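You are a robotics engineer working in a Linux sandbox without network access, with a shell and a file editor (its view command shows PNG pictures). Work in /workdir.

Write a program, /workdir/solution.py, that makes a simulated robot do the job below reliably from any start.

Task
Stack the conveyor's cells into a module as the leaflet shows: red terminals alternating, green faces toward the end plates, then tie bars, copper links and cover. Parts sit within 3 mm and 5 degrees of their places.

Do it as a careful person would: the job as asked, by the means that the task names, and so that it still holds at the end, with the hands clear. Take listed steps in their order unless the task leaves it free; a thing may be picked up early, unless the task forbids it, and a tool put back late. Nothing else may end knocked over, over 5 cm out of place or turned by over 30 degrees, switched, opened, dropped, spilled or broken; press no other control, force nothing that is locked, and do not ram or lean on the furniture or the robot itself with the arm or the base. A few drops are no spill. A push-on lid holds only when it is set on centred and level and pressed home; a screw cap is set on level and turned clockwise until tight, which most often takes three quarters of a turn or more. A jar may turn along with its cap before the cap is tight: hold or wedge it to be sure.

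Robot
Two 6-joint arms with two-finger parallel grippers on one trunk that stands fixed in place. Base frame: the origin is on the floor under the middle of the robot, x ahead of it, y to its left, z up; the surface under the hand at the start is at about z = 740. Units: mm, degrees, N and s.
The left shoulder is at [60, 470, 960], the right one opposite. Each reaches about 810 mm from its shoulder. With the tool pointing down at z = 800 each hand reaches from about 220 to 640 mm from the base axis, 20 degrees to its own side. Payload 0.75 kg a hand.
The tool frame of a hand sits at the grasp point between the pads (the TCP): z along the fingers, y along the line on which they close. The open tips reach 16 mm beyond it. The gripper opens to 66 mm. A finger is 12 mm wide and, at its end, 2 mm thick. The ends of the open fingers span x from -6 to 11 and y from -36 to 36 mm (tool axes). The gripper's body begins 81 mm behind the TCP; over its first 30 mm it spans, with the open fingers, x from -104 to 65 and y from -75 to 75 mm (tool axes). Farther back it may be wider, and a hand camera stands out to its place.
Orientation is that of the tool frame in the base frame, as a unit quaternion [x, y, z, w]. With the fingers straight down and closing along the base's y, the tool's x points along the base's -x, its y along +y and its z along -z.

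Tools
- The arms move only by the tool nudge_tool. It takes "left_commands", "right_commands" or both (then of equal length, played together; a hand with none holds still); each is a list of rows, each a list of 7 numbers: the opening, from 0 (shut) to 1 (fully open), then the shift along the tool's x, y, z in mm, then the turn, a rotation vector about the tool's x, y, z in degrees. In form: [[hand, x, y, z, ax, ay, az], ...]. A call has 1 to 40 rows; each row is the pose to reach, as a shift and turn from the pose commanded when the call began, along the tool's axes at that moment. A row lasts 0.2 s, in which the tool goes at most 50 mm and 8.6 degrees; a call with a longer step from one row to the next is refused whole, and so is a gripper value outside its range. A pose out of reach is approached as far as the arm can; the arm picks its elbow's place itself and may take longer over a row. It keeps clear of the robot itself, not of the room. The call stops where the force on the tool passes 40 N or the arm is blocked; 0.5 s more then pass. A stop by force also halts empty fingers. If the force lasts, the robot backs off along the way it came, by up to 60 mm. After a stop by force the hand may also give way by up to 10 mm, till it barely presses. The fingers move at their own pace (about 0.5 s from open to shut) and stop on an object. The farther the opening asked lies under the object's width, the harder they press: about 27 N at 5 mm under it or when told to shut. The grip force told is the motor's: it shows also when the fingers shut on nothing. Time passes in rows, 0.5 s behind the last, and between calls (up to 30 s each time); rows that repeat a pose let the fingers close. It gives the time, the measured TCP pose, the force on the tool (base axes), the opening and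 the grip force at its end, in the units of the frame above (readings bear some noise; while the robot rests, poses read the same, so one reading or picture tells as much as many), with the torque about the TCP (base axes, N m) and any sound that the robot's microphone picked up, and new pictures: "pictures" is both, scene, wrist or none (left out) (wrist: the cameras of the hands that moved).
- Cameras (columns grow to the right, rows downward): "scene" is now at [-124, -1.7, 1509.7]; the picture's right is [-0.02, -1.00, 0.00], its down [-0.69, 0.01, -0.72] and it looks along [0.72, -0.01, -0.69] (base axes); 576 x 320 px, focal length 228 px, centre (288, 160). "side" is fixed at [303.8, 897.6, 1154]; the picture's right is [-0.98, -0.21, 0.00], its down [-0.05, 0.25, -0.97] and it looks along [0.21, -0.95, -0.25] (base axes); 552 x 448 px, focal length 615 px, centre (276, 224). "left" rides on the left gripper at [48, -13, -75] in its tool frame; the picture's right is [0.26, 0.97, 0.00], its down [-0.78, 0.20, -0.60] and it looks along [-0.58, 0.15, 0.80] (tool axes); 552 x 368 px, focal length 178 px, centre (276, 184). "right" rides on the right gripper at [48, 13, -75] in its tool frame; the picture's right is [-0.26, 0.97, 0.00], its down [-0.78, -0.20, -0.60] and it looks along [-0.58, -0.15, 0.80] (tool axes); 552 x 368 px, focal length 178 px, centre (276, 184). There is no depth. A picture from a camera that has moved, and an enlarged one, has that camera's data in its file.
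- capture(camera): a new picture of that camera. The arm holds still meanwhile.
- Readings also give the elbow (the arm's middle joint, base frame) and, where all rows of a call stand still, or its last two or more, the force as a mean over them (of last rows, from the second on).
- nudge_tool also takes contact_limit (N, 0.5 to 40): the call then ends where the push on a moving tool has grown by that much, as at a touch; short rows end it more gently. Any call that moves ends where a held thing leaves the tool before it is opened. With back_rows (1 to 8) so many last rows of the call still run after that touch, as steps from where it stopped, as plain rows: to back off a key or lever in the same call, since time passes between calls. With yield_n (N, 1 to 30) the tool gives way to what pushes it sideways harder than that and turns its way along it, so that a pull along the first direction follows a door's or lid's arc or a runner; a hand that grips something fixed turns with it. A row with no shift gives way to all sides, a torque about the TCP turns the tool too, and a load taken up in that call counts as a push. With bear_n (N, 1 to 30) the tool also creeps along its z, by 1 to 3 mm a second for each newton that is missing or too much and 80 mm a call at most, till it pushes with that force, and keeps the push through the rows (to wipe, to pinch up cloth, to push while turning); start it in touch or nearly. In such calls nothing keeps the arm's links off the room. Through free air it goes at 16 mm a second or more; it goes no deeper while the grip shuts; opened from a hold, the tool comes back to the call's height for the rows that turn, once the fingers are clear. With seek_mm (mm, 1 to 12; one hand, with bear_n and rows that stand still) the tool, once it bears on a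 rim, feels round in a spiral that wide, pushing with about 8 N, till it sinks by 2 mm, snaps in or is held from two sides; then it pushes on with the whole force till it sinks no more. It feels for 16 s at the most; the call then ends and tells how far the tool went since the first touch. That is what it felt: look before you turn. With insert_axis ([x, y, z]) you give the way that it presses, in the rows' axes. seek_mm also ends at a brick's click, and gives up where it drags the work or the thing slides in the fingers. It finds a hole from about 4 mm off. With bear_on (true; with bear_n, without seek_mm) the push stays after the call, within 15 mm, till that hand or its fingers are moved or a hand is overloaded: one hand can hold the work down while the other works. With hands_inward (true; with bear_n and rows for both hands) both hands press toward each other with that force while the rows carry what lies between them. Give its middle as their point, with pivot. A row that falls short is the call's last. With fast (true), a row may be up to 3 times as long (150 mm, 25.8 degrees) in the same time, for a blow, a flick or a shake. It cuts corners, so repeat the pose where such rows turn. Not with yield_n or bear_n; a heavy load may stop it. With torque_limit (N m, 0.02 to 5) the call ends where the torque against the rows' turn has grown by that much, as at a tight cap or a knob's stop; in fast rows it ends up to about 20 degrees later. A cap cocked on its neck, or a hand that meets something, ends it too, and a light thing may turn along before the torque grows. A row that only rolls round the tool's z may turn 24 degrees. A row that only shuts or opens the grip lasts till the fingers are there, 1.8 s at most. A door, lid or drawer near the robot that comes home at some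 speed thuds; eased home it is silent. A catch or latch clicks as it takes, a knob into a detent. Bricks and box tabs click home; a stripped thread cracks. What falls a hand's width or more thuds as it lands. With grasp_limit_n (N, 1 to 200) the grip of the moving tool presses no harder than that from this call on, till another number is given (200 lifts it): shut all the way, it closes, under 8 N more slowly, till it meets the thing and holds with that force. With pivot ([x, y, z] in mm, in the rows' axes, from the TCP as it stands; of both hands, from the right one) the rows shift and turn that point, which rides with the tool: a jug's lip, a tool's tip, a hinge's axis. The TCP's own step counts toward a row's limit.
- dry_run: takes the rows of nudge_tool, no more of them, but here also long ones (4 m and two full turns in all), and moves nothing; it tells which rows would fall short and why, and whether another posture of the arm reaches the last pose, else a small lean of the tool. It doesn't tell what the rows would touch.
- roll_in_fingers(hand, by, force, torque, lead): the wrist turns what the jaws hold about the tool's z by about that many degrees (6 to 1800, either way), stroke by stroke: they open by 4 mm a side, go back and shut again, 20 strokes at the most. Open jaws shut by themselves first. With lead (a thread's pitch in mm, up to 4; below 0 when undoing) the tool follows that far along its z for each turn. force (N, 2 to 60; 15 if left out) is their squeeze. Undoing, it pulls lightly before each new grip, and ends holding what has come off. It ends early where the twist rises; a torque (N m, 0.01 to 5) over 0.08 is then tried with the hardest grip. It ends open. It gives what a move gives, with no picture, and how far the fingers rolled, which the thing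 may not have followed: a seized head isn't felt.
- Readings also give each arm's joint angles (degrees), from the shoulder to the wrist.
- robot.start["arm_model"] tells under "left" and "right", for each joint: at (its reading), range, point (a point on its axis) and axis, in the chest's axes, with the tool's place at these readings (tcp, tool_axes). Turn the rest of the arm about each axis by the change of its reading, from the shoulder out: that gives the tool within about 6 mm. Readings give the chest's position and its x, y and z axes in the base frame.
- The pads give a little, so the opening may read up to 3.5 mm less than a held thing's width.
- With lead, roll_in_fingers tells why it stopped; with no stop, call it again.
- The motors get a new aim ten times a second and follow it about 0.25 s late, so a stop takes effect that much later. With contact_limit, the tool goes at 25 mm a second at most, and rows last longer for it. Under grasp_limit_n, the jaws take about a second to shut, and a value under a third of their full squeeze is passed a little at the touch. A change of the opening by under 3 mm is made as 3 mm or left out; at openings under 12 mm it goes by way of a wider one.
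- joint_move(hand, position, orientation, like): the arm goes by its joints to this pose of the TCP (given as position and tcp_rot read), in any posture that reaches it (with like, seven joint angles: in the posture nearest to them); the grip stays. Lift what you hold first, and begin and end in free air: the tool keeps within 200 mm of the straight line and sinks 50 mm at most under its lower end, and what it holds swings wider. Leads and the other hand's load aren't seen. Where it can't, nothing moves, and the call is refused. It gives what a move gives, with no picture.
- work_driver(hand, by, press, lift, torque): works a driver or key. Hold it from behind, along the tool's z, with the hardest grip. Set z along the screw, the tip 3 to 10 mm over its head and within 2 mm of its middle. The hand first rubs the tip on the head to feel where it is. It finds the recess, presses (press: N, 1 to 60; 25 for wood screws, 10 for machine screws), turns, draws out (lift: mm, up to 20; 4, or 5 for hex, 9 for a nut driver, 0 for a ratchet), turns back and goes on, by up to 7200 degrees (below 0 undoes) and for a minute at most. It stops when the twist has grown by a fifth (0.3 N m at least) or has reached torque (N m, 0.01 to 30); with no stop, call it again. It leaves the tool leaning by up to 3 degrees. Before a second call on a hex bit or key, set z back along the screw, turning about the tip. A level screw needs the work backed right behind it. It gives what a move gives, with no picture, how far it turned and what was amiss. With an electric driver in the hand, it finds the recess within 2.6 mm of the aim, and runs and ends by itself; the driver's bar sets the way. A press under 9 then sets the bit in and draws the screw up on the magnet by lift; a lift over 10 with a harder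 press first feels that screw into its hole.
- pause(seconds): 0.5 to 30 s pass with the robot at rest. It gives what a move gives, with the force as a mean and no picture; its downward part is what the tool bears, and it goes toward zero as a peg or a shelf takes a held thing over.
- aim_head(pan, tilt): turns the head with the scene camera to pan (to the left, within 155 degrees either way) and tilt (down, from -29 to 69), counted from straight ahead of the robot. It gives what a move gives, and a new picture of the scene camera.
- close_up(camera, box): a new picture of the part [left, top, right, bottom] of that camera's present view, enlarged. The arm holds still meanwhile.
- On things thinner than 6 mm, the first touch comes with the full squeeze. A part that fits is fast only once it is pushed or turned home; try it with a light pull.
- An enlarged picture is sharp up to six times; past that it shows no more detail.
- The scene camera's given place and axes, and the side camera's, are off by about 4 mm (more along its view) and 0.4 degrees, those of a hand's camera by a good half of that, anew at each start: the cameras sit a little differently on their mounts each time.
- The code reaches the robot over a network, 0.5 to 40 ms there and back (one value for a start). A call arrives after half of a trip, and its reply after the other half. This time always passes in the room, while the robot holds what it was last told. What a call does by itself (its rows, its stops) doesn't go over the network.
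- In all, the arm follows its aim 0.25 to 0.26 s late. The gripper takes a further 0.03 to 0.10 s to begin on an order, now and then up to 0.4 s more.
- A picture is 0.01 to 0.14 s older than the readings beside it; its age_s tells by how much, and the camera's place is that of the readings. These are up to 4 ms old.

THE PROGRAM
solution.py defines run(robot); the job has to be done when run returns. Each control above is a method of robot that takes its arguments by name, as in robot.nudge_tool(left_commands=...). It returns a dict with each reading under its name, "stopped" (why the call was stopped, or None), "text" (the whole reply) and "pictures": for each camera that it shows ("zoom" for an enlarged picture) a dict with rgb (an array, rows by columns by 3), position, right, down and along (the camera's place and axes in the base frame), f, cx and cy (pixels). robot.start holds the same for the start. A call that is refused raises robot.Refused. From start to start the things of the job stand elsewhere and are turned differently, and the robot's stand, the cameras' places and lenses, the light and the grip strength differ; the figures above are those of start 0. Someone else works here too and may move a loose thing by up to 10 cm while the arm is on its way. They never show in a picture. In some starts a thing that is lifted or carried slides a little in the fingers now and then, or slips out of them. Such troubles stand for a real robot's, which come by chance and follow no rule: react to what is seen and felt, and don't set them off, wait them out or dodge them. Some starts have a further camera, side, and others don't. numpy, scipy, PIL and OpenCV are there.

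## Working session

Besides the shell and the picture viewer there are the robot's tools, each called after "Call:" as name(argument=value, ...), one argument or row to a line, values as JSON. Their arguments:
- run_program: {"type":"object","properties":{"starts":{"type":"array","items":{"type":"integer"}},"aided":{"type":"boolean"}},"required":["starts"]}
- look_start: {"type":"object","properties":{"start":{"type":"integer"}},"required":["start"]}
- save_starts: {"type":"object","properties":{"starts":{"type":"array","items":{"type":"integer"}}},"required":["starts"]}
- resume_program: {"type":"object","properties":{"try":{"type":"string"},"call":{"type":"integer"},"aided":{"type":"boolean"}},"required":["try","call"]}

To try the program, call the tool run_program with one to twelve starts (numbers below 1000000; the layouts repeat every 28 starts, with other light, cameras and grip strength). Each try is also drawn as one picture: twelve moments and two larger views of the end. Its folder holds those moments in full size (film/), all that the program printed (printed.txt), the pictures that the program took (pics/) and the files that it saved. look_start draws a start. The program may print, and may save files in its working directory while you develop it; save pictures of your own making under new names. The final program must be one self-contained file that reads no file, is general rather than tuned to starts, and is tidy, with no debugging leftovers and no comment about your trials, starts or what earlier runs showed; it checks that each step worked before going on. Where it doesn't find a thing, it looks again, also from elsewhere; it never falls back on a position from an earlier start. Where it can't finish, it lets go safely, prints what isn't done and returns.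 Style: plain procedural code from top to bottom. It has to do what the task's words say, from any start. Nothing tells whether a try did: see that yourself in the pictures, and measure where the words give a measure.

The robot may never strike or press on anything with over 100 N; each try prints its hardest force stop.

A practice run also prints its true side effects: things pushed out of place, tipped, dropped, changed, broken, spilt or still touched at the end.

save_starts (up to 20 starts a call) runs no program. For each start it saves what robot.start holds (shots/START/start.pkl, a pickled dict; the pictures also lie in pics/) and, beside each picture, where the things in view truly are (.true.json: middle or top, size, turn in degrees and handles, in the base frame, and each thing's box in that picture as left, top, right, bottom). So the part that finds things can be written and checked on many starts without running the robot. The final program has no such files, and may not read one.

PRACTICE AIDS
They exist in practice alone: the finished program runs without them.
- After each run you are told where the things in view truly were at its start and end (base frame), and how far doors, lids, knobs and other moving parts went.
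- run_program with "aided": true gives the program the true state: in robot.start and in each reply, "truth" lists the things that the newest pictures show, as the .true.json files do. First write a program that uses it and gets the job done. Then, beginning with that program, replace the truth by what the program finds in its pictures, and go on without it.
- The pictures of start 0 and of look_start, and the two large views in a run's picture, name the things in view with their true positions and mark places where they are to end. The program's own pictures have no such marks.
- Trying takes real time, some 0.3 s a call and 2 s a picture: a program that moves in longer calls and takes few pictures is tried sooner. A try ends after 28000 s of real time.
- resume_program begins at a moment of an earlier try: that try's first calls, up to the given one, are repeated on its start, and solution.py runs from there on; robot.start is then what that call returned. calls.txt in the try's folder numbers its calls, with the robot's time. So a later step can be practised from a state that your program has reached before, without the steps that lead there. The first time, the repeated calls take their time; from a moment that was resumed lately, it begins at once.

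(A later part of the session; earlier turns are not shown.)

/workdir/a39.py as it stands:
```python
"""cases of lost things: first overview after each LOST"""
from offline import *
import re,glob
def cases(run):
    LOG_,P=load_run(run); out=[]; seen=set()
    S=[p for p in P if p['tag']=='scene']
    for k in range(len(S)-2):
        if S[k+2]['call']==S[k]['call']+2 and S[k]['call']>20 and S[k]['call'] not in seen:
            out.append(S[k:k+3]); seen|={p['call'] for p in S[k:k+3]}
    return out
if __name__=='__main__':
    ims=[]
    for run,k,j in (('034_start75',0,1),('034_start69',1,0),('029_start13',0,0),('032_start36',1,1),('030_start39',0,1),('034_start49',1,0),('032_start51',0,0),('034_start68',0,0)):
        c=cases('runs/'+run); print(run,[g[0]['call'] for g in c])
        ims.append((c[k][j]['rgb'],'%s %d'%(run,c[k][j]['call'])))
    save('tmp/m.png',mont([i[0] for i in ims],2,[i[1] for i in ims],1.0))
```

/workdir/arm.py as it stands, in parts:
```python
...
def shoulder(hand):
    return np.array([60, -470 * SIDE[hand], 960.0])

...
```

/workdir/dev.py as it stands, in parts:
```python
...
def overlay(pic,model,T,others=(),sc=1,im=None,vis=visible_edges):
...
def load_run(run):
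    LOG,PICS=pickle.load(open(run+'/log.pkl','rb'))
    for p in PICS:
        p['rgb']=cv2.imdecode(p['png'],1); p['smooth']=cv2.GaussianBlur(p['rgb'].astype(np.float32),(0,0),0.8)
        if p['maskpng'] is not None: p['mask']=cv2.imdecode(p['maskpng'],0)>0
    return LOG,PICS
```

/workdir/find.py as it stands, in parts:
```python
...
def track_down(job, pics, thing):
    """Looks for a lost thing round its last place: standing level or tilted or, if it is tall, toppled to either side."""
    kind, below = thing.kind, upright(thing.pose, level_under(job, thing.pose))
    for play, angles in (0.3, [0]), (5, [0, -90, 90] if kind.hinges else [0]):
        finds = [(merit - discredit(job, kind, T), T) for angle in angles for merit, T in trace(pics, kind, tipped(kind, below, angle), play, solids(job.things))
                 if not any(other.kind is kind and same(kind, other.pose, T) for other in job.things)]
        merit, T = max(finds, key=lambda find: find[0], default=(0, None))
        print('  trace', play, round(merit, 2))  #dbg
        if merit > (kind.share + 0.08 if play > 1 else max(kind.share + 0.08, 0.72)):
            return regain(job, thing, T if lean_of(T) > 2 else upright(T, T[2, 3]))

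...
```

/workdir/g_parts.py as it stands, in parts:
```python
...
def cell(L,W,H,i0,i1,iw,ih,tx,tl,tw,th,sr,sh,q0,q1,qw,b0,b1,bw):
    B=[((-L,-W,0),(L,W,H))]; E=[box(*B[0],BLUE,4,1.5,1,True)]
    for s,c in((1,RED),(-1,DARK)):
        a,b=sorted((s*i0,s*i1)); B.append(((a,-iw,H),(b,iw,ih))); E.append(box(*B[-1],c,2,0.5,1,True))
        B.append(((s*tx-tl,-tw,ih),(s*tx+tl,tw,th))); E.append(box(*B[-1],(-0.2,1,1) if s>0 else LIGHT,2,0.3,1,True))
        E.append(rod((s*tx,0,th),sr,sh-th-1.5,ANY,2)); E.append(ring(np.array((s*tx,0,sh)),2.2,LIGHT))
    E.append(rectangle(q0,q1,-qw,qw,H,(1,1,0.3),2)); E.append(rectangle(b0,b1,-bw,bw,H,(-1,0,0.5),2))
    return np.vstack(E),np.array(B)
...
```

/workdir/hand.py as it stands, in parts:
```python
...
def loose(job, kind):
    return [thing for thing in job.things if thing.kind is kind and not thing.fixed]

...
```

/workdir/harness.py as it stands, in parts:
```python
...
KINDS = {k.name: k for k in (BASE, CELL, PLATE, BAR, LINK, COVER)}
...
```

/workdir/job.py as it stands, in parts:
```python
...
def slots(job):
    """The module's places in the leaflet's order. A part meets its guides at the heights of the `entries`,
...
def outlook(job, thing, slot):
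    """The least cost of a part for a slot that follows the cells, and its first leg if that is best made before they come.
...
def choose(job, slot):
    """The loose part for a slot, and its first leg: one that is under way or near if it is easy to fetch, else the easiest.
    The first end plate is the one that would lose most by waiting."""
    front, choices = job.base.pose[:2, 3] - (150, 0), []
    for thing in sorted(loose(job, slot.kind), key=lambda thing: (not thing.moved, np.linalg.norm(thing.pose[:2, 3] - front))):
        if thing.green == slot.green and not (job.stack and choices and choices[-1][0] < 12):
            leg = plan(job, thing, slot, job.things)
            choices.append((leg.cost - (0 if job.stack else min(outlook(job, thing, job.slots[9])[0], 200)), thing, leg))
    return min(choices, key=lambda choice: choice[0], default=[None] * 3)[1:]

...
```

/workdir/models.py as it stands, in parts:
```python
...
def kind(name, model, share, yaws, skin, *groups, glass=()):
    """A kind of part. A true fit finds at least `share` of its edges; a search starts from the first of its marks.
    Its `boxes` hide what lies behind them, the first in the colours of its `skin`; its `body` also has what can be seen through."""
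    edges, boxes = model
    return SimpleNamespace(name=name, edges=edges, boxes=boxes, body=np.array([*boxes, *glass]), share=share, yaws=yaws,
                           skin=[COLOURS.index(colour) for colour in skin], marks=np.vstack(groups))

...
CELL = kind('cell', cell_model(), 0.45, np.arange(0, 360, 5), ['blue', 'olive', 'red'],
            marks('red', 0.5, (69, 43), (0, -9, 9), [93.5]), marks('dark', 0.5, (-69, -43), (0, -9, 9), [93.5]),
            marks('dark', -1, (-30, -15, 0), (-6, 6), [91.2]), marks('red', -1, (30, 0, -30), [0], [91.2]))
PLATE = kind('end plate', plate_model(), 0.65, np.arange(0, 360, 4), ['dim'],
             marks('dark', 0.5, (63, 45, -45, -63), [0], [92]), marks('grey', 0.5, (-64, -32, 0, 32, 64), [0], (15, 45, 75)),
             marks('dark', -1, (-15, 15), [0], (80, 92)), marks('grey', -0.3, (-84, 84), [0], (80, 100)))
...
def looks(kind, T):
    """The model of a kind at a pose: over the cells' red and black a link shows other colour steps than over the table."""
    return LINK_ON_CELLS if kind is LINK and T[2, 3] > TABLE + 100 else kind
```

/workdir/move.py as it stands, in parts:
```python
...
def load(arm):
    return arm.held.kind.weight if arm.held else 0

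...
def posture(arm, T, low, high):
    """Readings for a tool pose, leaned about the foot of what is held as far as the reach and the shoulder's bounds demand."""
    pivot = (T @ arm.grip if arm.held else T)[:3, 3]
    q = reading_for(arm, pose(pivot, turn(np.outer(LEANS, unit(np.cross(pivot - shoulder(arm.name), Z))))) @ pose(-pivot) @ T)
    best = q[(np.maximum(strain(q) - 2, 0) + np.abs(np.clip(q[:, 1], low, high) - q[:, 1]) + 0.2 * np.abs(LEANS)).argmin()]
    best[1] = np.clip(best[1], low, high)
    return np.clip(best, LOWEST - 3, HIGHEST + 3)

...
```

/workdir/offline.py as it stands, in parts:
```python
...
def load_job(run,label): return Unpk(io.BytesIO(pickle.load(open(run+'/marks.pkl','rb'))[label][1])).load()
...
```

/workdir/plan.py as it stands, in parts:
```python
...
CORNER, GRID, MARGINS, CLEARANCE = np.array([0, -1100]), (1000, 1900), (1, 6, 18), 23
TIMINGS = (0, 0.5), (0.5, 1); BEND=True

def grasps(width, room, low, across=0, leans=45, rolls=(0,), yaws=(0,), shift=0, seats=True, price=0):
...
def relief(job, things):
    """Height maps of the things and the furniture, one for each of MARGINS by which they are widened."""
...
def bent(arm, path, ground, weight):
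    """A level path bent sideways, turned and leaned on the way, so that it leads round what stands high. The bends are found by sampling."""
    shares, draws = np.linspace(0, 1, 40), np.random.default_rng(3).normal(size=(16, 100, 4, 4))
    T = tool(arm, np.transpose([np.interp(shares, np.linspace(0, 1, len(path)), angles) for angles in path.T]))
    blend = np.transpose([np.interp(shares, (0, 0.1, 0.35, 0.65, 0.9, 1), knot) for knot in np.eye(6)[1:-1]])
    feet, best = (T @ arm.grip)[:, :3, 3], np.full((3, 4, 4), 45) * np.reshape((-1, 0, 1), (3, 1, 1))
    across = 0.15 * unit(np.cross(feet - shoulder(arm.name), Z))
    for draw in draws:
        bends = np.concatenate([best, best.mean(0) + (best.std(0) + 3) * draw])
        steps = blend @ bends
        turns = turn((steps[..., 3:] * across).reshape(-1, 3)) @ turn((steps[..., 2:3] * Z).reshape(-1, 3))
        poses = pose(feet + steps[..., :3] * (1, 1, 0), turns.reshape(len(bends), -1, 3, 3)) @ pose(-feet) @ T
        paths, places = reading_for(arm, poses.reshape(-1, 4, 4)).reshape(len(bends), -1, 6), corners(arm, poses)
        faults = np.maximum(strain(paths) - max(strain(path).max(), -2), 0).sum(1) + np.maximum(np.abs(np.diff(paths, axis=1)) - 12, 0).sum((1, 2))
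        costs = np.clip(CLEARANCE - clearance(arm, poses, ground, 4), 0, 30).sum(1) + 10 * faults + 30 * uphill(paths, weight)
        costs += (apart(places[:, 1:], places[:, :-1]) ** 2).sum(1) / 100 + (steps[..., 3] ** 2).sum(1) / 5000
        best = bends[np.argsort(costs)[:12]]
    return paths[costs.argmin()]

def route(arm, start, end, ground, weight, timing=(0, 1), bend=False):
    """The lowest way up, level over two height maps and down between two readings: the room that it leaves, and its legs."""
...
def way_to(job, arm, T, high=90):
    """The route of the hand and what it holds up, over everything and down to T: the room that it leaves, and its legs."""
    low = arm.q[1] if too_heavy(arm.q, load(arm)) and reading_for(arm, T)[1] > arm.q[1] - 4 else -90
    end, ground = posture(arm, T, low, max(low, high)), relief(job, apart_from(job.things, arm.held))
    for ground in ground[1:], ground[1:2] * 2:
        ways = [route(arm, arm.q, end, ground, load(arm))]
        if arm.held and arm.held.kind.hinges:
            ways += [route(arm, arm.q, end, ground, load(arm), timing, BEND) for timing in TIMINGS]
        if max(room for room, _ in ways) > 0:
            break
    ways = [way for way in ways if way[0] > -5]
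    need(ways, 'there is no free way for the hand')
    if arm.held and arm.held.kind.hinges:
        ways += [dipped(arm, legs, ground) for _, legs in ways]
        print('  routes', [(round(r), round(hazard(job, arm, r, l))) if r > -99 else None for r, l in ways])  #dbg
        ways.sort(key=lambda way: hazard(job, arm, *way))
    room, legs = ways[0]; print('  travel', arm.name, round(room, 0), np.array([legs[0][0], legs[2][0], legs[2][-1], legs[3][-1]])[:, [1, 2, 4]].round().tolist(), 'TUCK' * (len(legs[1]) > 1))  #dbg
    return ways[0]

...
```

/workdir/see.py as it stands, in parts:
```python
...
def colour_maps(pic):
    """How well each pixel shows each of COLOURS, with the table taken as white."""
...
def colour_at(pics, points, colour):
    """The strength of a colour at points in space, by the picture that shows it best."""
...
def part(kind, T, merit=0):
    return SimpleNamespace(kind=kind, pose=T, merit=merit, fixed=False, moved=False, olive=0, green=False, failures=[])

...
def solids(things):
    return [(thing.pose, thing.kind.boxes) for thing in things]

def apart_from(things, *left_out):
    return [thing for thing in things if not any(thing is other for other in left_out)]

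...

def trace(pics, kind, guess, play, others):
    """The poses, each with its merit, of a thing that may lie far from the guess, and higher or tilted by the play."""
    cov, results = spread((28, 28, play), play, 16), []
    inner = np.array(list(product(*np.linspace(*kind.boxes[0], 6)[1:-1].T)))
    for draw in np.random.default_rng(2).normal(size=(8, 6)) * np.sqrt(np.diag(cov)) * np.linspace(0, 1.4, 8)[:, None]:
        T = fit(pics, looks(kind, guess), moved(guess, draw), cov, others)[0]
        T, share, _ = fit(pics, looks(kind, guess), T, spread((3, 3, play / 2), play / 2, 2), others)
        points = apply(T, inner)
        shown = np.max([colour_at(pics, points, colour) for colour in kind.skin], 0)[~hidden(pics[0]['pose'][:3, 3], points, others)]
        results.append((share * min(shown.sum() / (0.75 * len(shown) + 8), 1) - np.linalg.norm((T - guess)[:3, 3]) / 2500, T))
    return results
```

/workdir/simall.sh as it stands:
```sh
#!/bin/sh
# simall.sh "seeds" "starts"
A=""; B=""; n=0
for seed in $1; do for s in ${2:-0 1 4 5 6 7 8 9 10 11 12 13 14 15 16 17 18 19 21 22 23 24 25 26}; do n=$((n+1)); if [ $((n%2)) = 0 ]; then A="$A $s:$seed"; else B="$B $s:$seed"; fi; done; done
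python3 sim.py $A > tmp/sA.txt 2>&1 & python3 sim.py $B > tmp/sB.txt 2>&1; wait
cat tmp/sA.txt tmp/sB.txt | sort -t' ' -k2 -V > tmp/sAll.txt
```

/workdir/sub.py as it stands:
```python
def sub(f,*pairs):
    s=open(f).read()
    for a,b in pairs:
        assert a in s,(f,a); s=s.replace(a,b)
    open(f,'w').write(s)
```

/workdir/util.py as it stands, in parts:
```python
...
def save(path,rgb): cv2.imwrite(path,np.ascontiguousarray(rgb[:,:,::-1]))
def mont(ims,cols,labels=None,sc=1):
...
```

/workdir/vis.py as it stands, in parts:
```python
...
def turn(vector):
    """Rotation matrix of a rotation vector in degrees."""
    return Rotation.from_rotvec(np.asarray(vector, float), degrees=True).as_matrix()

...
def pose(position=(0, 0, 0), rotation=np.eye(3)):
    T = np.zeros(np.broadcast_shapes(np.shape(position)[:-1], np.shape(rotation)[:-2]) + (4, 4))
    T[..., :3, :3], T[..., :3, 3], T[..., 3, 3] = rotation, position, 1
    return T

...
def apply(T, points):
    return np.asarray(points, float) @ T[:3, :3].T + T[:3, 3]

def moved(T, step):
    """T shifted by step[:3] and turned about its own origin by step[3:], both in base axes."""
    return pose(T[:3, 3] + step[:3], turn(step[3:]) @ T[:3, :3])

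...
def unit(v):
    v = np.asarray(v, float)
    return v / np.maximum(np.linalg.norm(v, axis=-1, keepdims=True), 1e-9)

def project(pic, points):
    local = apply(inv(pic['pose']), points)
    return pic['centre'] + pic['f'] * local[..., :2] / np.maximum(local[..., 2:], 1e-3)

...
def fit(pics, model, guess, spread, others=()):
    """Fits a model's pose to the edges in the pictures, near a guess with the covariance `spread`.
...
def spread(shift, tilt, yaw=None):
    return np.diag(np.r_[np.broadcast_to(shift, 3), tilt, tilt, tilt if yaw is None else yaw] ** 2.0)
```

```bash
cd /workdir && pkill -f sim.py; python3 - <<'EOF'
from sub import sub
sub('plan.py',
('''bent sideways, turned and leaned on the way''','''bent sideways and turned on the way'''),
('size=(16, 100, 4, 4)','size=(12, 120, 4, 3)'),
('''np.full((3, 4, 4), 45) * np.reshape((-1, 0, 1), (3, 1, 1))
    across = 0.15 * unit(np.cross(feet - shoulder(arm.name), Z))
''','''np.array([np.full((4, 3), size) for size in (-45, 0, 45)])
'''),
('''        turns = turn((steps[..., 3:] * across).reshape(-1, 3)) @ turn((steps[..., 2:3] * Z).reshape(-1, 3))
        poses = pose(feet + steps[..., :3] * (1, 1, 0), turns.reshape(len(bends), -1, 3, 3)) @ pose(-feet) @ T
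''','''        poses = pose(feet + steps * (1, 1, 0), turn((steps[..., 2:] * Z).reshape(-1, 3)).reshape(*steps.shape, 3)) @ pose(-feet) @ T
'''),
(''' + (steps[..., 3] ** 2).sum(1) / 5000''',''),
('TIMINGS = (0, 0.5), (0.5, 1); BEND=True\n',''),
('''        ways = [route(arm, arm.q, end, ground, load(arm))]
        if arm.held and arm.held.kind.hinges:
            ways += [route(arm, arm.q, end, ground, load(arm), timing, BEND) for timing in TIMINGS]
''','''        ways = [route(arm, arm.q, end, ground, load(arm), timing, tall) for timing in ((0, 1), (0, 0.45), (0.45, 1))[:1 + 2 * tall]]
'''),
('''    end, ground = posture(arm, T, low, max(low, high)), relief(job, apart_from(job.things, arm.held))
    for ground in ground[1:], ground[1:2] * 2:''','''    end, maps = posture(arm, T, low, max(low, high)), relief(job, apart_from(job.things, arm.held))
    tall = bool(arm.held and arm.held.kind.hinges)
    for ground in maps[1:], maps[1:2] * 2:'''),
('''    if arm.held and arm.held.kind.hinges:
        ways += [dipped''','''    if tall:
        ways += [dipped'''))
sub('job.py',('''    """The loose part for a slot, and its first leg: one that is under way or near if it is easy to fetch, else the easiest.
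    The first end plate is the one that would lose most by waiting."""
''','''    """The loose part for a slot, and its first leg: one that is under way or near if it is easy to fetch, else the easiest.
    A cell is best not lifted over the one before it in its lane. The first end plate is the one that would lose most by waiting."""
'''),
('''            choices.append((leg.cost - (0 if job.stack else min(outlook(job, thing, job.slots[9])[0], 200)), thing, leg))
''','''            behind = any((np.abs((thing.pose - cell.pose)[:3, 3] - (0, 170, 0)) < (30, 90, 10)).all() for cell in loose(job, CELL))
            choices.append((leg.cost + 10 * behind - (0 if job.stack else min(outlook(job, thing, job.slots[9])[0], 200)), thing, leg))
'''),('choices[-1][0] < 12','choices[-1][0] < 15'))
EOF
grep -n 'CLEARANCE' plan.py | cut -c1-140; python3 a41.py 0 13 12 1 6 22; (./simall.sh "1" > /dev/null 2>&1 &)
```

```text
2:CORNER, GRID, MARGINS, CLEARANCE = np.array([0, -1100]), (1000, 1900), (1, 6, 18), 23
170:        costs = np.clip(CLEARANCE - clearance(arm, poses, ground, 4), 0, 30).sum(1) + 10 * faults + 30 * uphill(paths, weight)
185:            if bend and clearance(arm, tool(arm, overs[0][[0, -1]]), ground).min() > CLEARANCE - 2:
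189:                if room > best[0] + 1 and best[0] < CLEARANCE - 2 and uphill(over, weight) < 1 and np.abs(np.diff(over, axis=0)).max() <
191:        if best[0] > CLEARANCE - 2:
200:    return max(CLEARANCE - 4 - room, 0) + bool(arm.held.kind.hinges) * (len(legs[2]) / 60 + max((tool(arm, legs[2][0]) @ arm.grip)[2, 3]
215:    needed[over] = levels[over] - clearance(arm, poses[over], ground) + CLEARANCE
227:    return np.sum((feet[:, 2] - TABLE) * (1 + exposure(job, feet))) / 100 + 5 * max(CLEARANCE - 4 - room, 0)
103 high 19 mean peak 104 room 22 rows 28 high rows 3.7 hazard 31.8 tilt 11 min room [18. 19. 20. 20. 21. 21.] 1.3s each
```

```bash
cd /workdir && mkdir -p new && cp *.py new/ && cd new && python3 - <<'EOF'
from sub import sub
sub('see.py',('''def trace(pics, kind, guess, play, others):
    """The poses, each with its merit, of a thing that may lie far from the guess, and higher or tilted by the play."""
    cov, results = spread((28, 28, play), play, 16), []
    inner = np.array(list(product(*np.linspace(*kind.boxes[0], 6)[1:-1].T)))
    for draw in np.random.default_rng(2).normal(size=(8, 6)) * np.sqrt(np.diag(cov)) * np.linspace(0, 1.4, 8)[:, None]:
        T = fit(pics, looks(kind, guess), moved(guess, draw), cov, others)[0]
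''','''def without(pic, others):
    """A picture in which the known solids show no colour."""
    free = np.ones(pic['rgb'].shape[:2], np.uint8)
    for T, boxes in others:
        for box in boxes:
            cv2.fillConvexPoly(free, cv2.convexHull(project(pic, apply(T, list(product(*box.T)))).clip(-9000, 9000).astype(np.int32)), 0)
    return {**pic, 'maps': colour_maps(pic) * free[..., None]}

def trace(pics, kind, guess, play, others):
    """The poses, each with its merit, of a thing that may lie far from the guess, and higher or tilted by the play.
    The fits start near the guess, and where its colours show best."""
    cov, results, bare = spread((28, 28, play), play, 16), [], [without(pic, others) for pic in pics]
    inner = np.array(list(product(*np.linspace(*kind.boxes[0], 6)[1:-1].T)))
    draws = np.random.default_rng(2).normal(size=(3000, 6)) * np.sqrt(np.diag(cov))
    wide = np.array([moved(guess, draw * (2, 2, 0, 0, 0, 2.5)) for draw in draws])
    points = (wide[:, :3] @ np.c_[list(product(*np.linspace(*kind.boxes[0], 5).T)), np.ones(125)].T).transpose(0, 2, 1)
    scores = np.max([colour_at(bare, points, colour) for colour in kind.skin], 0).sum(1)
    for start in [moved(guess, draw * size) for draw, size in zip(draws, np.linspace(0, 1.4, 6))] + list(wide[np.argsort(-scores)[:6]]):
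        T = fit(pics, looks(kind, guess), start, cov, others)[0]
'''))
sub('find.py',('''standing level or tilted or, if it is tall, toppled to either side.''','''standing level or tilted or, if it is tall, leaning or toppled to either side.'''),
('(5, [0, -90, 90] if kind.hinges else [0])','(5, [0, -28, 28, -90, 90] if kind.hinges else [0])'))
EOF
cat > a42.py <<'EOF'
"""track_down on recorded losses"""
import os; os.chdir('/workdir')
from a39 import *
import find as F
for run,k,kind,at,yaw in (('034_start75',0,CELL,(384,-134),None),('034_start69',1,CELL,(343,261),None),('029_start13',0,CELL,(382,253),None),('032_start36',1,PLATE,(654,-45),None),('034_start49',1,CELL,(542,152),None),('032_start51',0,CELL,(529,112),None),('034_start49',0,CELL,(406,165),None),('034_start69',0,PLATE,(460,-63),None),('032_start36',0,CELL,(340,328),None)):
    LOG_,P=load_run('runs/'+run); pics=cases('runs/'+run)[k]
    job=load_job('runs/'+run,'end'); job.misses=[]
    prev=[p for p in P if p['call']<pics[0]['call'] and p['tag']!='scene'][-1]
    T=min((T for n,T in prev['things'] if n==kind.name),key=lambda T:np.linalg.norm(T[:2,3]-at)).copy()
    if run=='034_start75': T=pose((0,0,0),turn(-20*Z))@T
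    T[:2,3]=at; thing=part(kind,T,1); job.lost=[thing]; job.stack=job.stack[:sum(np.abs((U-job.base.pose)[:2,3]).max()<120 and U[2,3]>760 and U[2,3]<770 for n,U in pics[0]['things'])]
    job.things=[job.base]+[part(KINDS[n],U) for n,U in pics[0]['things'][1:]]
    t=time.time(); print(run,kind.name,at); F.track_down(job,pics,thing); print('   %.1fs'%(time.time()-t))
    if not job.lost:
        p=max(pics,key=lambda p:-np.abs(project(p,thing.pose[:3,3]+[0,0,20])-np.array(p['rgb'].shape[1::-1])/2).max())
        im=overlay(p,kind,thing.pose,solids(job.things[:-1]),im=p['rgb'].copy()); c=np.clip(project(p,thing.pose[:3,3]+[0,0,20]).astype(int)-(130,110),0,np.array(im.shape[1::-1])-(260,200))
        globals().setdefault('ims',[]).append((im[c[1]:c[1]+200,c[0]:c[0]+260].copy(),run))
save('tmp/m.png',mont([i[0] for i in ims],4,[i[1] for i in ims],1.2))
EOF
python3 a42.py
```

```text
034_start75 cell (384, -134)
  trace 0.3 0.3
  trace 5 0.72
FOUND cell [ 370.04 -114.58  747.95] 90 [-13.96  19.42 -17.7   -3.64 -91.36  28.05]
   31.5s
034_start69 cell (343, 261)
  trace 0.3 0.62
  trace 5 0.77
FOUND cell [308.16 260.92 807.86] 87 [-34.84  -0.08  17.86   0.11  86.57  -0.72]
   28.6s
029_start13 cell (382, 253)
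  trace 0.3 0.31
  trace 5 0.69
FOUND cell [380.69 260.84 803.87] 93 [ -1.31   7.84  -6.82 -65.8  -75.33 -65.43]
   30.8s
032_start36 end plate (654, -45)
  trace 0.3 0.32
  trace 5 0.5
   29.3s
034_start49 cell (542, 152)
  trace 0.3 0.1
  trace 5 0.57
FOUND cell [566.68 164.93 804.3 ] 98 [24.68 12.93 -9.1  -0.39 97.95 -0.97]
   30.6s
032_start51 cell (529, 112)
  trace 0.3 0.05
  trace 5 0.39
   30.7s
034_start49 cell (406, 165)
  trace 0.3 0.71
  trace 5 0.72
FOUND cell [396.24 161.22 805.19] 5 [-9.76 -3.78 -4.22 -3.17 -4.4  -1.84]
   31.8s
034_start69 end plate (460, -63)
  trace 0.3 0.92
FOUND end plate [473.99 -62.77 764.37] 0 [13.99  0.23 -0.23 -0.87 -1.44  1.99]
   6.0s
032_start36 cell (340, 328)
  trace 0.3 0.75
FOUND cell [338.74 329.12 789.99] 0 [-1.26  1.12 -0.01  0.    0.    0.2 ]
   4.2s
```

View /workdir/tmp/m.png

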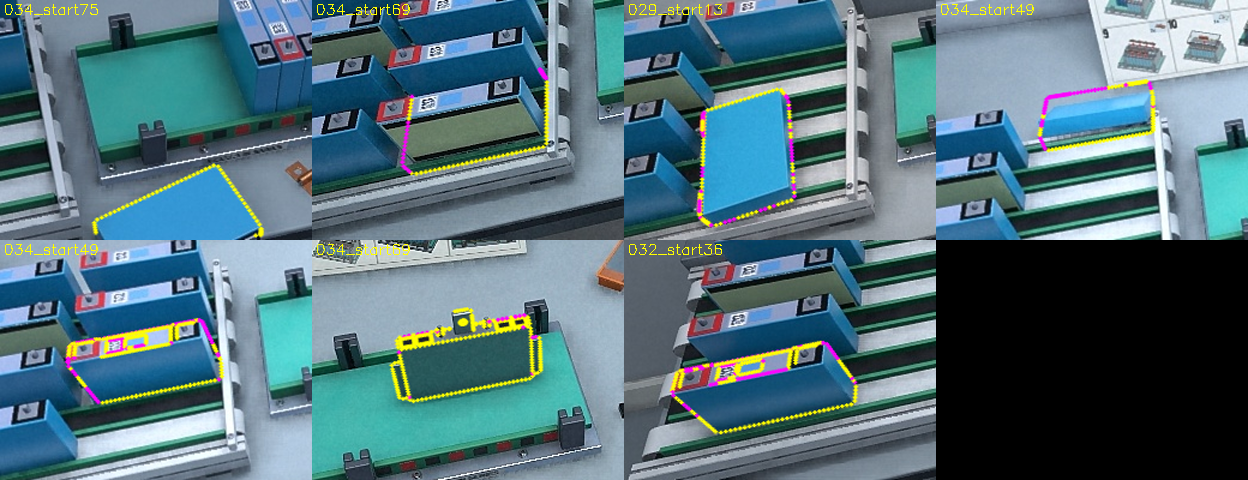

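```bash
cd /workdir && ls && cat tmp/sAll.txt && ps aux | grep -c "sim.py" && wc -l vis.py models.py arm.py see.py move.py plan.py hand.py find.py job.py
```

```text
a.py
a1.py
a10.py
a11.py
a12.py
a12b.py
a13.py
a14.py
a15.py
a16.py
a17.py
a18.py
a19.py
a2.py
a20.py
a21.py
a22.py
a23.py
a24.py
a25.py
a26.py
a27.py
a28.py
a29.py
a3.py
a30.py
a31.py
a32.py
a33.py
a34.py
a35.py
a36.py
a37.py
a38.py
a39.py
a4.py
a40.py
a41.py
a5.py
a6.py
a7.py
a8.py
a9.py
arm.py
ba0.py
ba1.py
bak10
bak10a
bak5
bak7
bak8
bak9
build.py
cal1.py
cal2.py
dev.py
dry.py
exp_a.py
exp_b.py
exp_c.py
exp_d.py
exp_e.py
exp_f.py
exp_g.py
exp_h.py
fake.py
find.py
g2.py
g_base.py
g_cell.py
g_parts.py
hand.py
harness.py
job.py
kin.py
lint.py
mk
models.py
mont.py
move.py
new
offline.py
pics
plan.py
plot.py
runs
see.py
shots
sim.py
sim_plan.py
simall.sh
sm.sh
solution.py
start0
sub.py
t1.py
t2.py
tmp
top.py
util.py
vis.py
3
   244 vis.py
   114 models.py
    54 arm.py
   110 see.py
   265 move.py
   374 plan.py
   307 hand.py
   141 find.py
   216 job.py
  1825 total
```

```bash
cd /workdir && cat job.py
```

```text
from find import *

def tilted(home, angle):
    """A cell leaning away from its neighbour on its far edge, which leaves room for the finger between them."""
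    edge = home[:3, 3] + 13.25 * Y
    return pose(edge, turn(-angle * X)) @ pose(-edge) @ home

def slots(job):
    """The module's places in the leaflet's order. A part meets its guides at the heights of the `entries`,
    is let go at one of the `seats` and comes to rest at one of the `homes`."""
    def slot(kind, place, yaw, entries, tolerance, centring, aside=0, holders=(), half=0, green=False):
        homes = [pose(place, turn(angle * Z)) for angle in ([yaw] if kind is CELL else [yaw, yaw + 180])]
        seats = [tilted(homes[0], angle) for angle in (8.5, 11, 14.5, 18, 21)] if kind is CELL else homes
        return SimpleNamespace(kind=kind, homes=job.base.pose @ homes, seats=job.base.pose @ seats, entries=entries, tolerance=tolerance, centring=centring,
                               aside=aside, green=green, holders=holders, points=apply(job.base.pose @ homes[0], [(-half, 0, 15), (half, 0, 15)]))
    plates = [slot(PLATE, (0, side * PLATE_Y, FLOOR), 0, [POSTS], (1, 0.4, 1.2, 0.6, 0.6, 0.3), (0.6, 1.5, 1.5, 1.5, 1, 1), 12 * side) for side in (-1, 1)]
    cells = [slot(CELL, (0, (k - 3.5) * PITCH, FLOOR), 0 if k % 2 else 180, [POSTS, RAILS] if k == 7 else [RAILS], (0.4, 1.5, 1.2, 1, 0.5, 0.6),
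                  (1, 0.45, 1.5, 1, 1, 0.5), 14, green=k in (0, 7)) for k in range(8)]
    bars = [slot(BAR, (x, 0, FLOOR + DECK), 90, [16], (0.4, 0.4, 1.2, 0.4, 1, 0.25), (0.6, 0.6, 1.5, 0.6, 1.5, 0.4), holders=(0, 9), half=PLATE_Y) for x in (26, -26)]
    links = [slot(LINK, (-56 if k % 2 else 56, (k - 3) * PITCH, FLOOR + 95.3), 90, [8.5], (0.5, 0.5, 1.2, 2, 2, 1.5), (0.55, 0.55, 1.5, 2, 2, 1.5),
                  holders=(k + 1, k + 2), half=PITCH / 2) for k in (6, 4, 2, 0, 5, 3, 1)]
    cover = slot(COVER, (0, 0, FLOOR + DECK - 1), 90, [13], (0.4, 0.4, 1.2, 0.4, 0.6, 0.25), (0.6, 0.6, 1.5, 0.6, 1, 0.4), holders=(0, 9), half=PLATE_Y)
    return [plates[0], *cells, plates[1], *bars, *links, cover]

def finished(job):
    """The cells and plates that are still to come, in their places."""
    return [part(slot.kind, slot.homes[0]) for slot in job.slots[len(job.stack):10]]

def next_slot(job, thing):
    return next(slot for slot in job.slots[len(job.stack):] + job.slots if slot.kind is thing.kind and slot.green == thing.green)

def obstacle(boxes, T):
    return part(SimpleNamespace(body=np.array(boxes), boxes=np.array(boxes)), T)

def at_home(thing):
    miss = difference(thing.pose, thing.home)
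    return np.hypot(*miss[:2]) < 2.7 and abs(miss[5]) < 4

def check(job, arm, thing, slot):
    """Makes sure that a part is in its place, by a second look if the first leaves doubt. One that can't be bettered stays."""
    things, thing.moved = [thing] + (job.stack[:-4:-1] if len(job.stack) < 10 else slot.mates), True
    seen = inspect(job, arm, things)
    if not (seen and at_home(thing)) and attempt(view_from, job, arm, thing.home[:3, 3], 0, 10, 0, 200):
        thing.pose = thing.home
        seen = inspect(job, arm, things)
    if not seen:
        lose(job, thing)
        raise Mishap(f'the {thing.kind.name} is not seen in its place')
    need(at_home(thing) or thing.kind is CELL or len(thing.failures) > 1 or plan(job, thing, slot, job.things).cost > 15,
         f'the {thing.kind.name} is off its place')

def carry(job, thing, leg, slot):
    """Carries out a planned leg. A part that comes to its seat joins the stack if it is then seen to be in its place."""
    arm = leg.arm
    print('PLAN', desc(job, thing, leg), thing.kind.name, thing.pose[:3, 3])  #dbg
    make_room(job, arm)
    if leg.grasp.index < 0:
        return stand_up(job, arm, thing, leg.grasp, leg.slip)
    take(job, arm, thing, leg.grasp)
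    if np.abs(difference(arm.grip, inv(leg.grasp.hold))[3:]).max() > 4:
        leg = plan(job, thing, *leg.task)
        need(leg.cost < np.inf, f'there is no way on for the {thing.kind.name} as it lies in the fingers')
        print('ANEW', desc(job, thing, leg))  #dbg
    if not leg.last:
        return set_down(job, arm, leg.goal, leg.dragged)
    insert(job, arm, slot, leg.goal)
    check(job, arm, thing, slot)
    thing.fixed = True
    job.stack.append(thing)

def put_aside(job, arm):
    """Empties a hand: on a free spot, else where its thing was taken from, else right below."""
    if arm.held and not slipped(arm):
        leg = plan(job, arm.held, next_slot(job, arm.held), job.things, [job.base])
        if leg.cost < np.inf and not leg.dragged:
            attempt(set_down, job, arm, leg.goal)
    if arm.held and not slipped(arm):
        attempt(set_down, job, arm, arm.source)
    if arm.held:
        attempt(give_up, job, arm)

def transfer(job, thing, leg, slot=None):
    """Tries a leg. After a mishap it empties the hand and looks for what is lost."""
    if not attempt(carry, job, thing, leg, slot):
        print('FAILED')  #dbg
        thing.failures.append((leg.arm.name, leg.grasp.index))
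        put_aside(job, leg.arm)
    leg.arm.offset = pose()
    if not job.searched:
        search(job)

def intrudes(thing, rooms):
    return hidden(thing.pose[:3, 3] + 900 * Z, outline(thing), solids(rooms)).any()

def move_aside(job, thing, rooms):
    """Moves a loose thing away if it reaches into one of the rooms. Tells whether it went about that."""
    later = [job.base] + ([] if thing.kind is CELL else finished(job))
    if not intrudes(thing, rooms) or (leg := plan(job, thing, next_slot(job, thing), job.things, later, rooms)).cost == np.inf:
        return False
    transfer(job, thing, leg)
    return True

def clear_way(job, thing, slot, cost):
    """Moves one of the loose things aside that lie in a slot, or that bar an easier way of a thing to it: links or, if there is no way at all, cells.
    If they only bar a later leg of the only way, the thing makes the first. Tells whether anything was moved."""
    others = [other for other in apart_from(job.things, thing) if not other.fixed]
    if any(move_aside(job, other, [obstacle(thing.kind.body + [[-8], [8]], slot.seats[0])]) for other in others):
        return True
    for least, kind in (12, LINK), (np.inf, CELL):
        movable = [other for other in others if other.kind is LINK or other.kind is kind]
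        if cost < least or thing.kind is LINK or (easier := plan(job, thing, slot, apart_from(job.things, *movable))).cost >= cost - 2:
            continue
        rooms = [obstacle(thing.kind.body + [[-22], [22]], moved(easier.goal, share * difference(thing.pose, easier.goal))) for share in np.linspace(0, 1, 8)]
        rooms += [obstacle(boxes + [[-20], [20]], thing.pose @ easier.grasp.reach) for boxes in (HAND_BOXES, np.array([((0, -20, -70), (0, 20, 0))]))]
        barring = [(other, rooms if other.kind is CELL else rooms[:1]) for other in movable]
        if any(move_aside(job, *bar) for bar in barring):
            return True
        if cost == np.inf and not easier.last and not any(intrudes(*bar) for bar in barring):
            transfer(job, thing, easier)
            return True
    return False

def outlook(job, thing, slot):
    """The least cost of a part for a slot that follows the cells, and its first leg if that is best made before they come.
    The table before the stack stays free for the cells."""
    stack, front = finished(job)[:-1 if slot.kind is PLATE else None], obstacle([((-300, -100, 0), (100, 200, 5))], job.base.pose)
    waiting = plan(job, thing, slot, apart_from(job.things, *loose(job, CELL)) + stack).cost
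    leg = plan(job, thing, slot, job.things, stack + [front]) if waiting > 9 else None
    print('  outlook', thing.kind.name, round(waiting, 1), leg and round(leg.cost, 1))  #dbg
    return (leg.cost, leg) if leg and leg.cost < waiting - 1 else (waiting, None)

def prepare(job):
    """Brings forward the parts that the stack of cells would shut off."""
    for slot in job.slots[9], job.slots[10], job.slots[12], job.slots[-1]:
        for thing in loose(job, slot.kind):
            for _ in range(4):
                if job.lost or not (leg := outlook(job, thing, slot)[1]):
                    break
                transfer(job, thing, leg)

def choose(job, slot):
    """The loose part for a slot, and its first leg: one that is under way or near if it is easy to fetch, else the easiest.
    A cell is best not lifted over the one before it in its lane. The first end plate is the one that would lose most by waiting."""
    front, choices = job.base.pose[:2, 3] - (150, 0), []
    for thing in sorted(loose(job, slot.kind), key=lambda thing: (not thing.moved, np.linalg.norm(thing.pose[:2, 3] - front))):
        if thing.green == slot.green and not (job.stack and choices and choices[-1][0] < 15):
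            leg = plan(job, thing, slot, job.things)
            behind = any((np.abs((thing.pose - cell.pose)[:3, 3] - (0, 170, 0)) < (30, 90, 10)).all() for cell in loose(job, CELL))
            choices.append((leg.cost + 10 * behind - (0 if job.stack else min(outlook(job, thing, job.slots[9])[0], 200)), thing, leg))
    return min(choices, key=lambda choice: choice[0], default=[None] * 3)[1:]

def fill(job, slot):
    """Brings the part that is easiest to fetch to a slot, trying anew after mishaps. Tells whether it is seated."""
    slot.mates, count = [job.stack[k] for k in slot.holders], len(job.stack)
    for _ in range(14):
        if not job.searched or not any(thing.green == slot.green for thing in loose(job, slot.kind)):
            search(job)
        thing, leg = choose(job, slot)
        if not thing or slot.kind is CELL and job.greens < 2:
            return False
        if clear_way(job, thing, slot, leg.cost):
            continue
        if leg.cost == np.inf:
            print('NO PLAN', thing.kind.name, thing.pose[:3, 3])  #dbg
            return False
        transfer(job, thing, leg, slot)
        if len(job.stack) > count:
            return True
    return False

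def get_ready(job):
    """Clears the view, finds the parts and measures the arms against them."""
    for arm in job.arms:
        jump(job, arm, arm.q - (0, 10, -4, 0, 0, 0))
        arm.parked = jump(job, arm, reading_for(arm, park_pose(arm)))
        attempt(park, job, arm)
    need(any(survey(job, pan, tilt) for pan, tilt in ((-14, 48), (10, 44), (-38, 44))), 'the fixture and the cells are not seen')
    cells, job.slots = loose(job, CELL), slots(job)
    job.searched = not job.lost and job.greens == 2
    mark(job, 'seen')  #dbg
    if LAST < 0: return  #dbg
    marks = [(cells, pose(np.mean([cell.pose[:3, 3] for cell in cells], 0))), ([job.base], job.base.pose)]
    for arm, order in zip(job.arms, (marks, marks[::-1])):
        need(any(calibrate(job, arm, *mark) for mark in order), f'the {arm.name} camera does not show enough')

def build(job):
    """Fills the slots in their order."""
    for slot in job.slots[len(job.stack):]:
        if len(job.stack) >= LAST: return  #dbg
        mark(job, 's%d' % len(job.stack))  #dbg
        if len(job.stack) == 1:
            prepare(job)
            mark(job, 'p')  #dbg
        need(fill(job, slot), f'no {slot.kind.name} could be put in its place')

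def run(robot):
    arms = [new_arm(hand, as_picture(robot.start['pictures'][hand])) for hand in SIDE]
    job = SimpleNamespace(robot=robot, arms=arms, things=[], furniture=[(pose(), np.array([ROBOT_DECK]))], stack=[], misses=[])
    mark(job, 'start')  #dbg
    note(job, robot.start)
    if not attempt(get_ready, job):
        print('Not done: nothing was stacked.')
        return
    go_on(job)  #dbg
def go_on(job):  #dbg
    if not attempt(build, job):
        print('Not done, as these parts are missing:', ', '.join(slot.kind.name for slot in job.slots[len(job.stack):]))
    for arm in job.arms:
        put_aside(job, arm)
        attempt(park, job, arm)
LAST = 4  #dbg
def desc(job,thing,leg):  #dbg
    if leg.grasp.index<0: return 'RISE %s c%.0f h%d slip %d'%(leg.arm.name[0],leg.cost,leg.grasp.index,leg.slip)  #dbg
    qa=reading_for(leg.arm,thing.pose@leg.grasp.reach); qb=reading_for(leg.arm,leg.goal@leg.grasp.hold); w=thing.kind.weight  #dbg
    lean=np.degrees(np.arccos(-leg.grasp.hold[2,2])); ask=np.linalg.norm(rotvec((inv(leg.grasp.hold)@leg.grasp.reach)[:3,:3]))  #dbg
    return '%s c%.0f '%(leg.arm.name[0],leg.cost)+'DRAG'*leg.dragged+('D%.0f'%(overlap(CELL,leg.grasp.hold)-12) if thing.kind is CELL else '')+'L%.0f%s%s q%.0f%s>%.0f%s%s'%(lean,'x' if not leg.grasp.seats else '','a%.0f'%ask if ask>1 else '',qa[1],'H'*int(too_heavy(qa,w+.5)),qb[1],'H'*int(too_heavy(qb,w+.5)),('t%.0f/%.0f'%(np.degrees(np.arccos(leg.goal[2,2])),qb[2]) if thing.kind is CELL else '') if leg.last else '(%.0f,%.0f,%.0f)'%tuple(leg.goal[:3,3]-job.base.pose[:3,3]))  #dbg
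```

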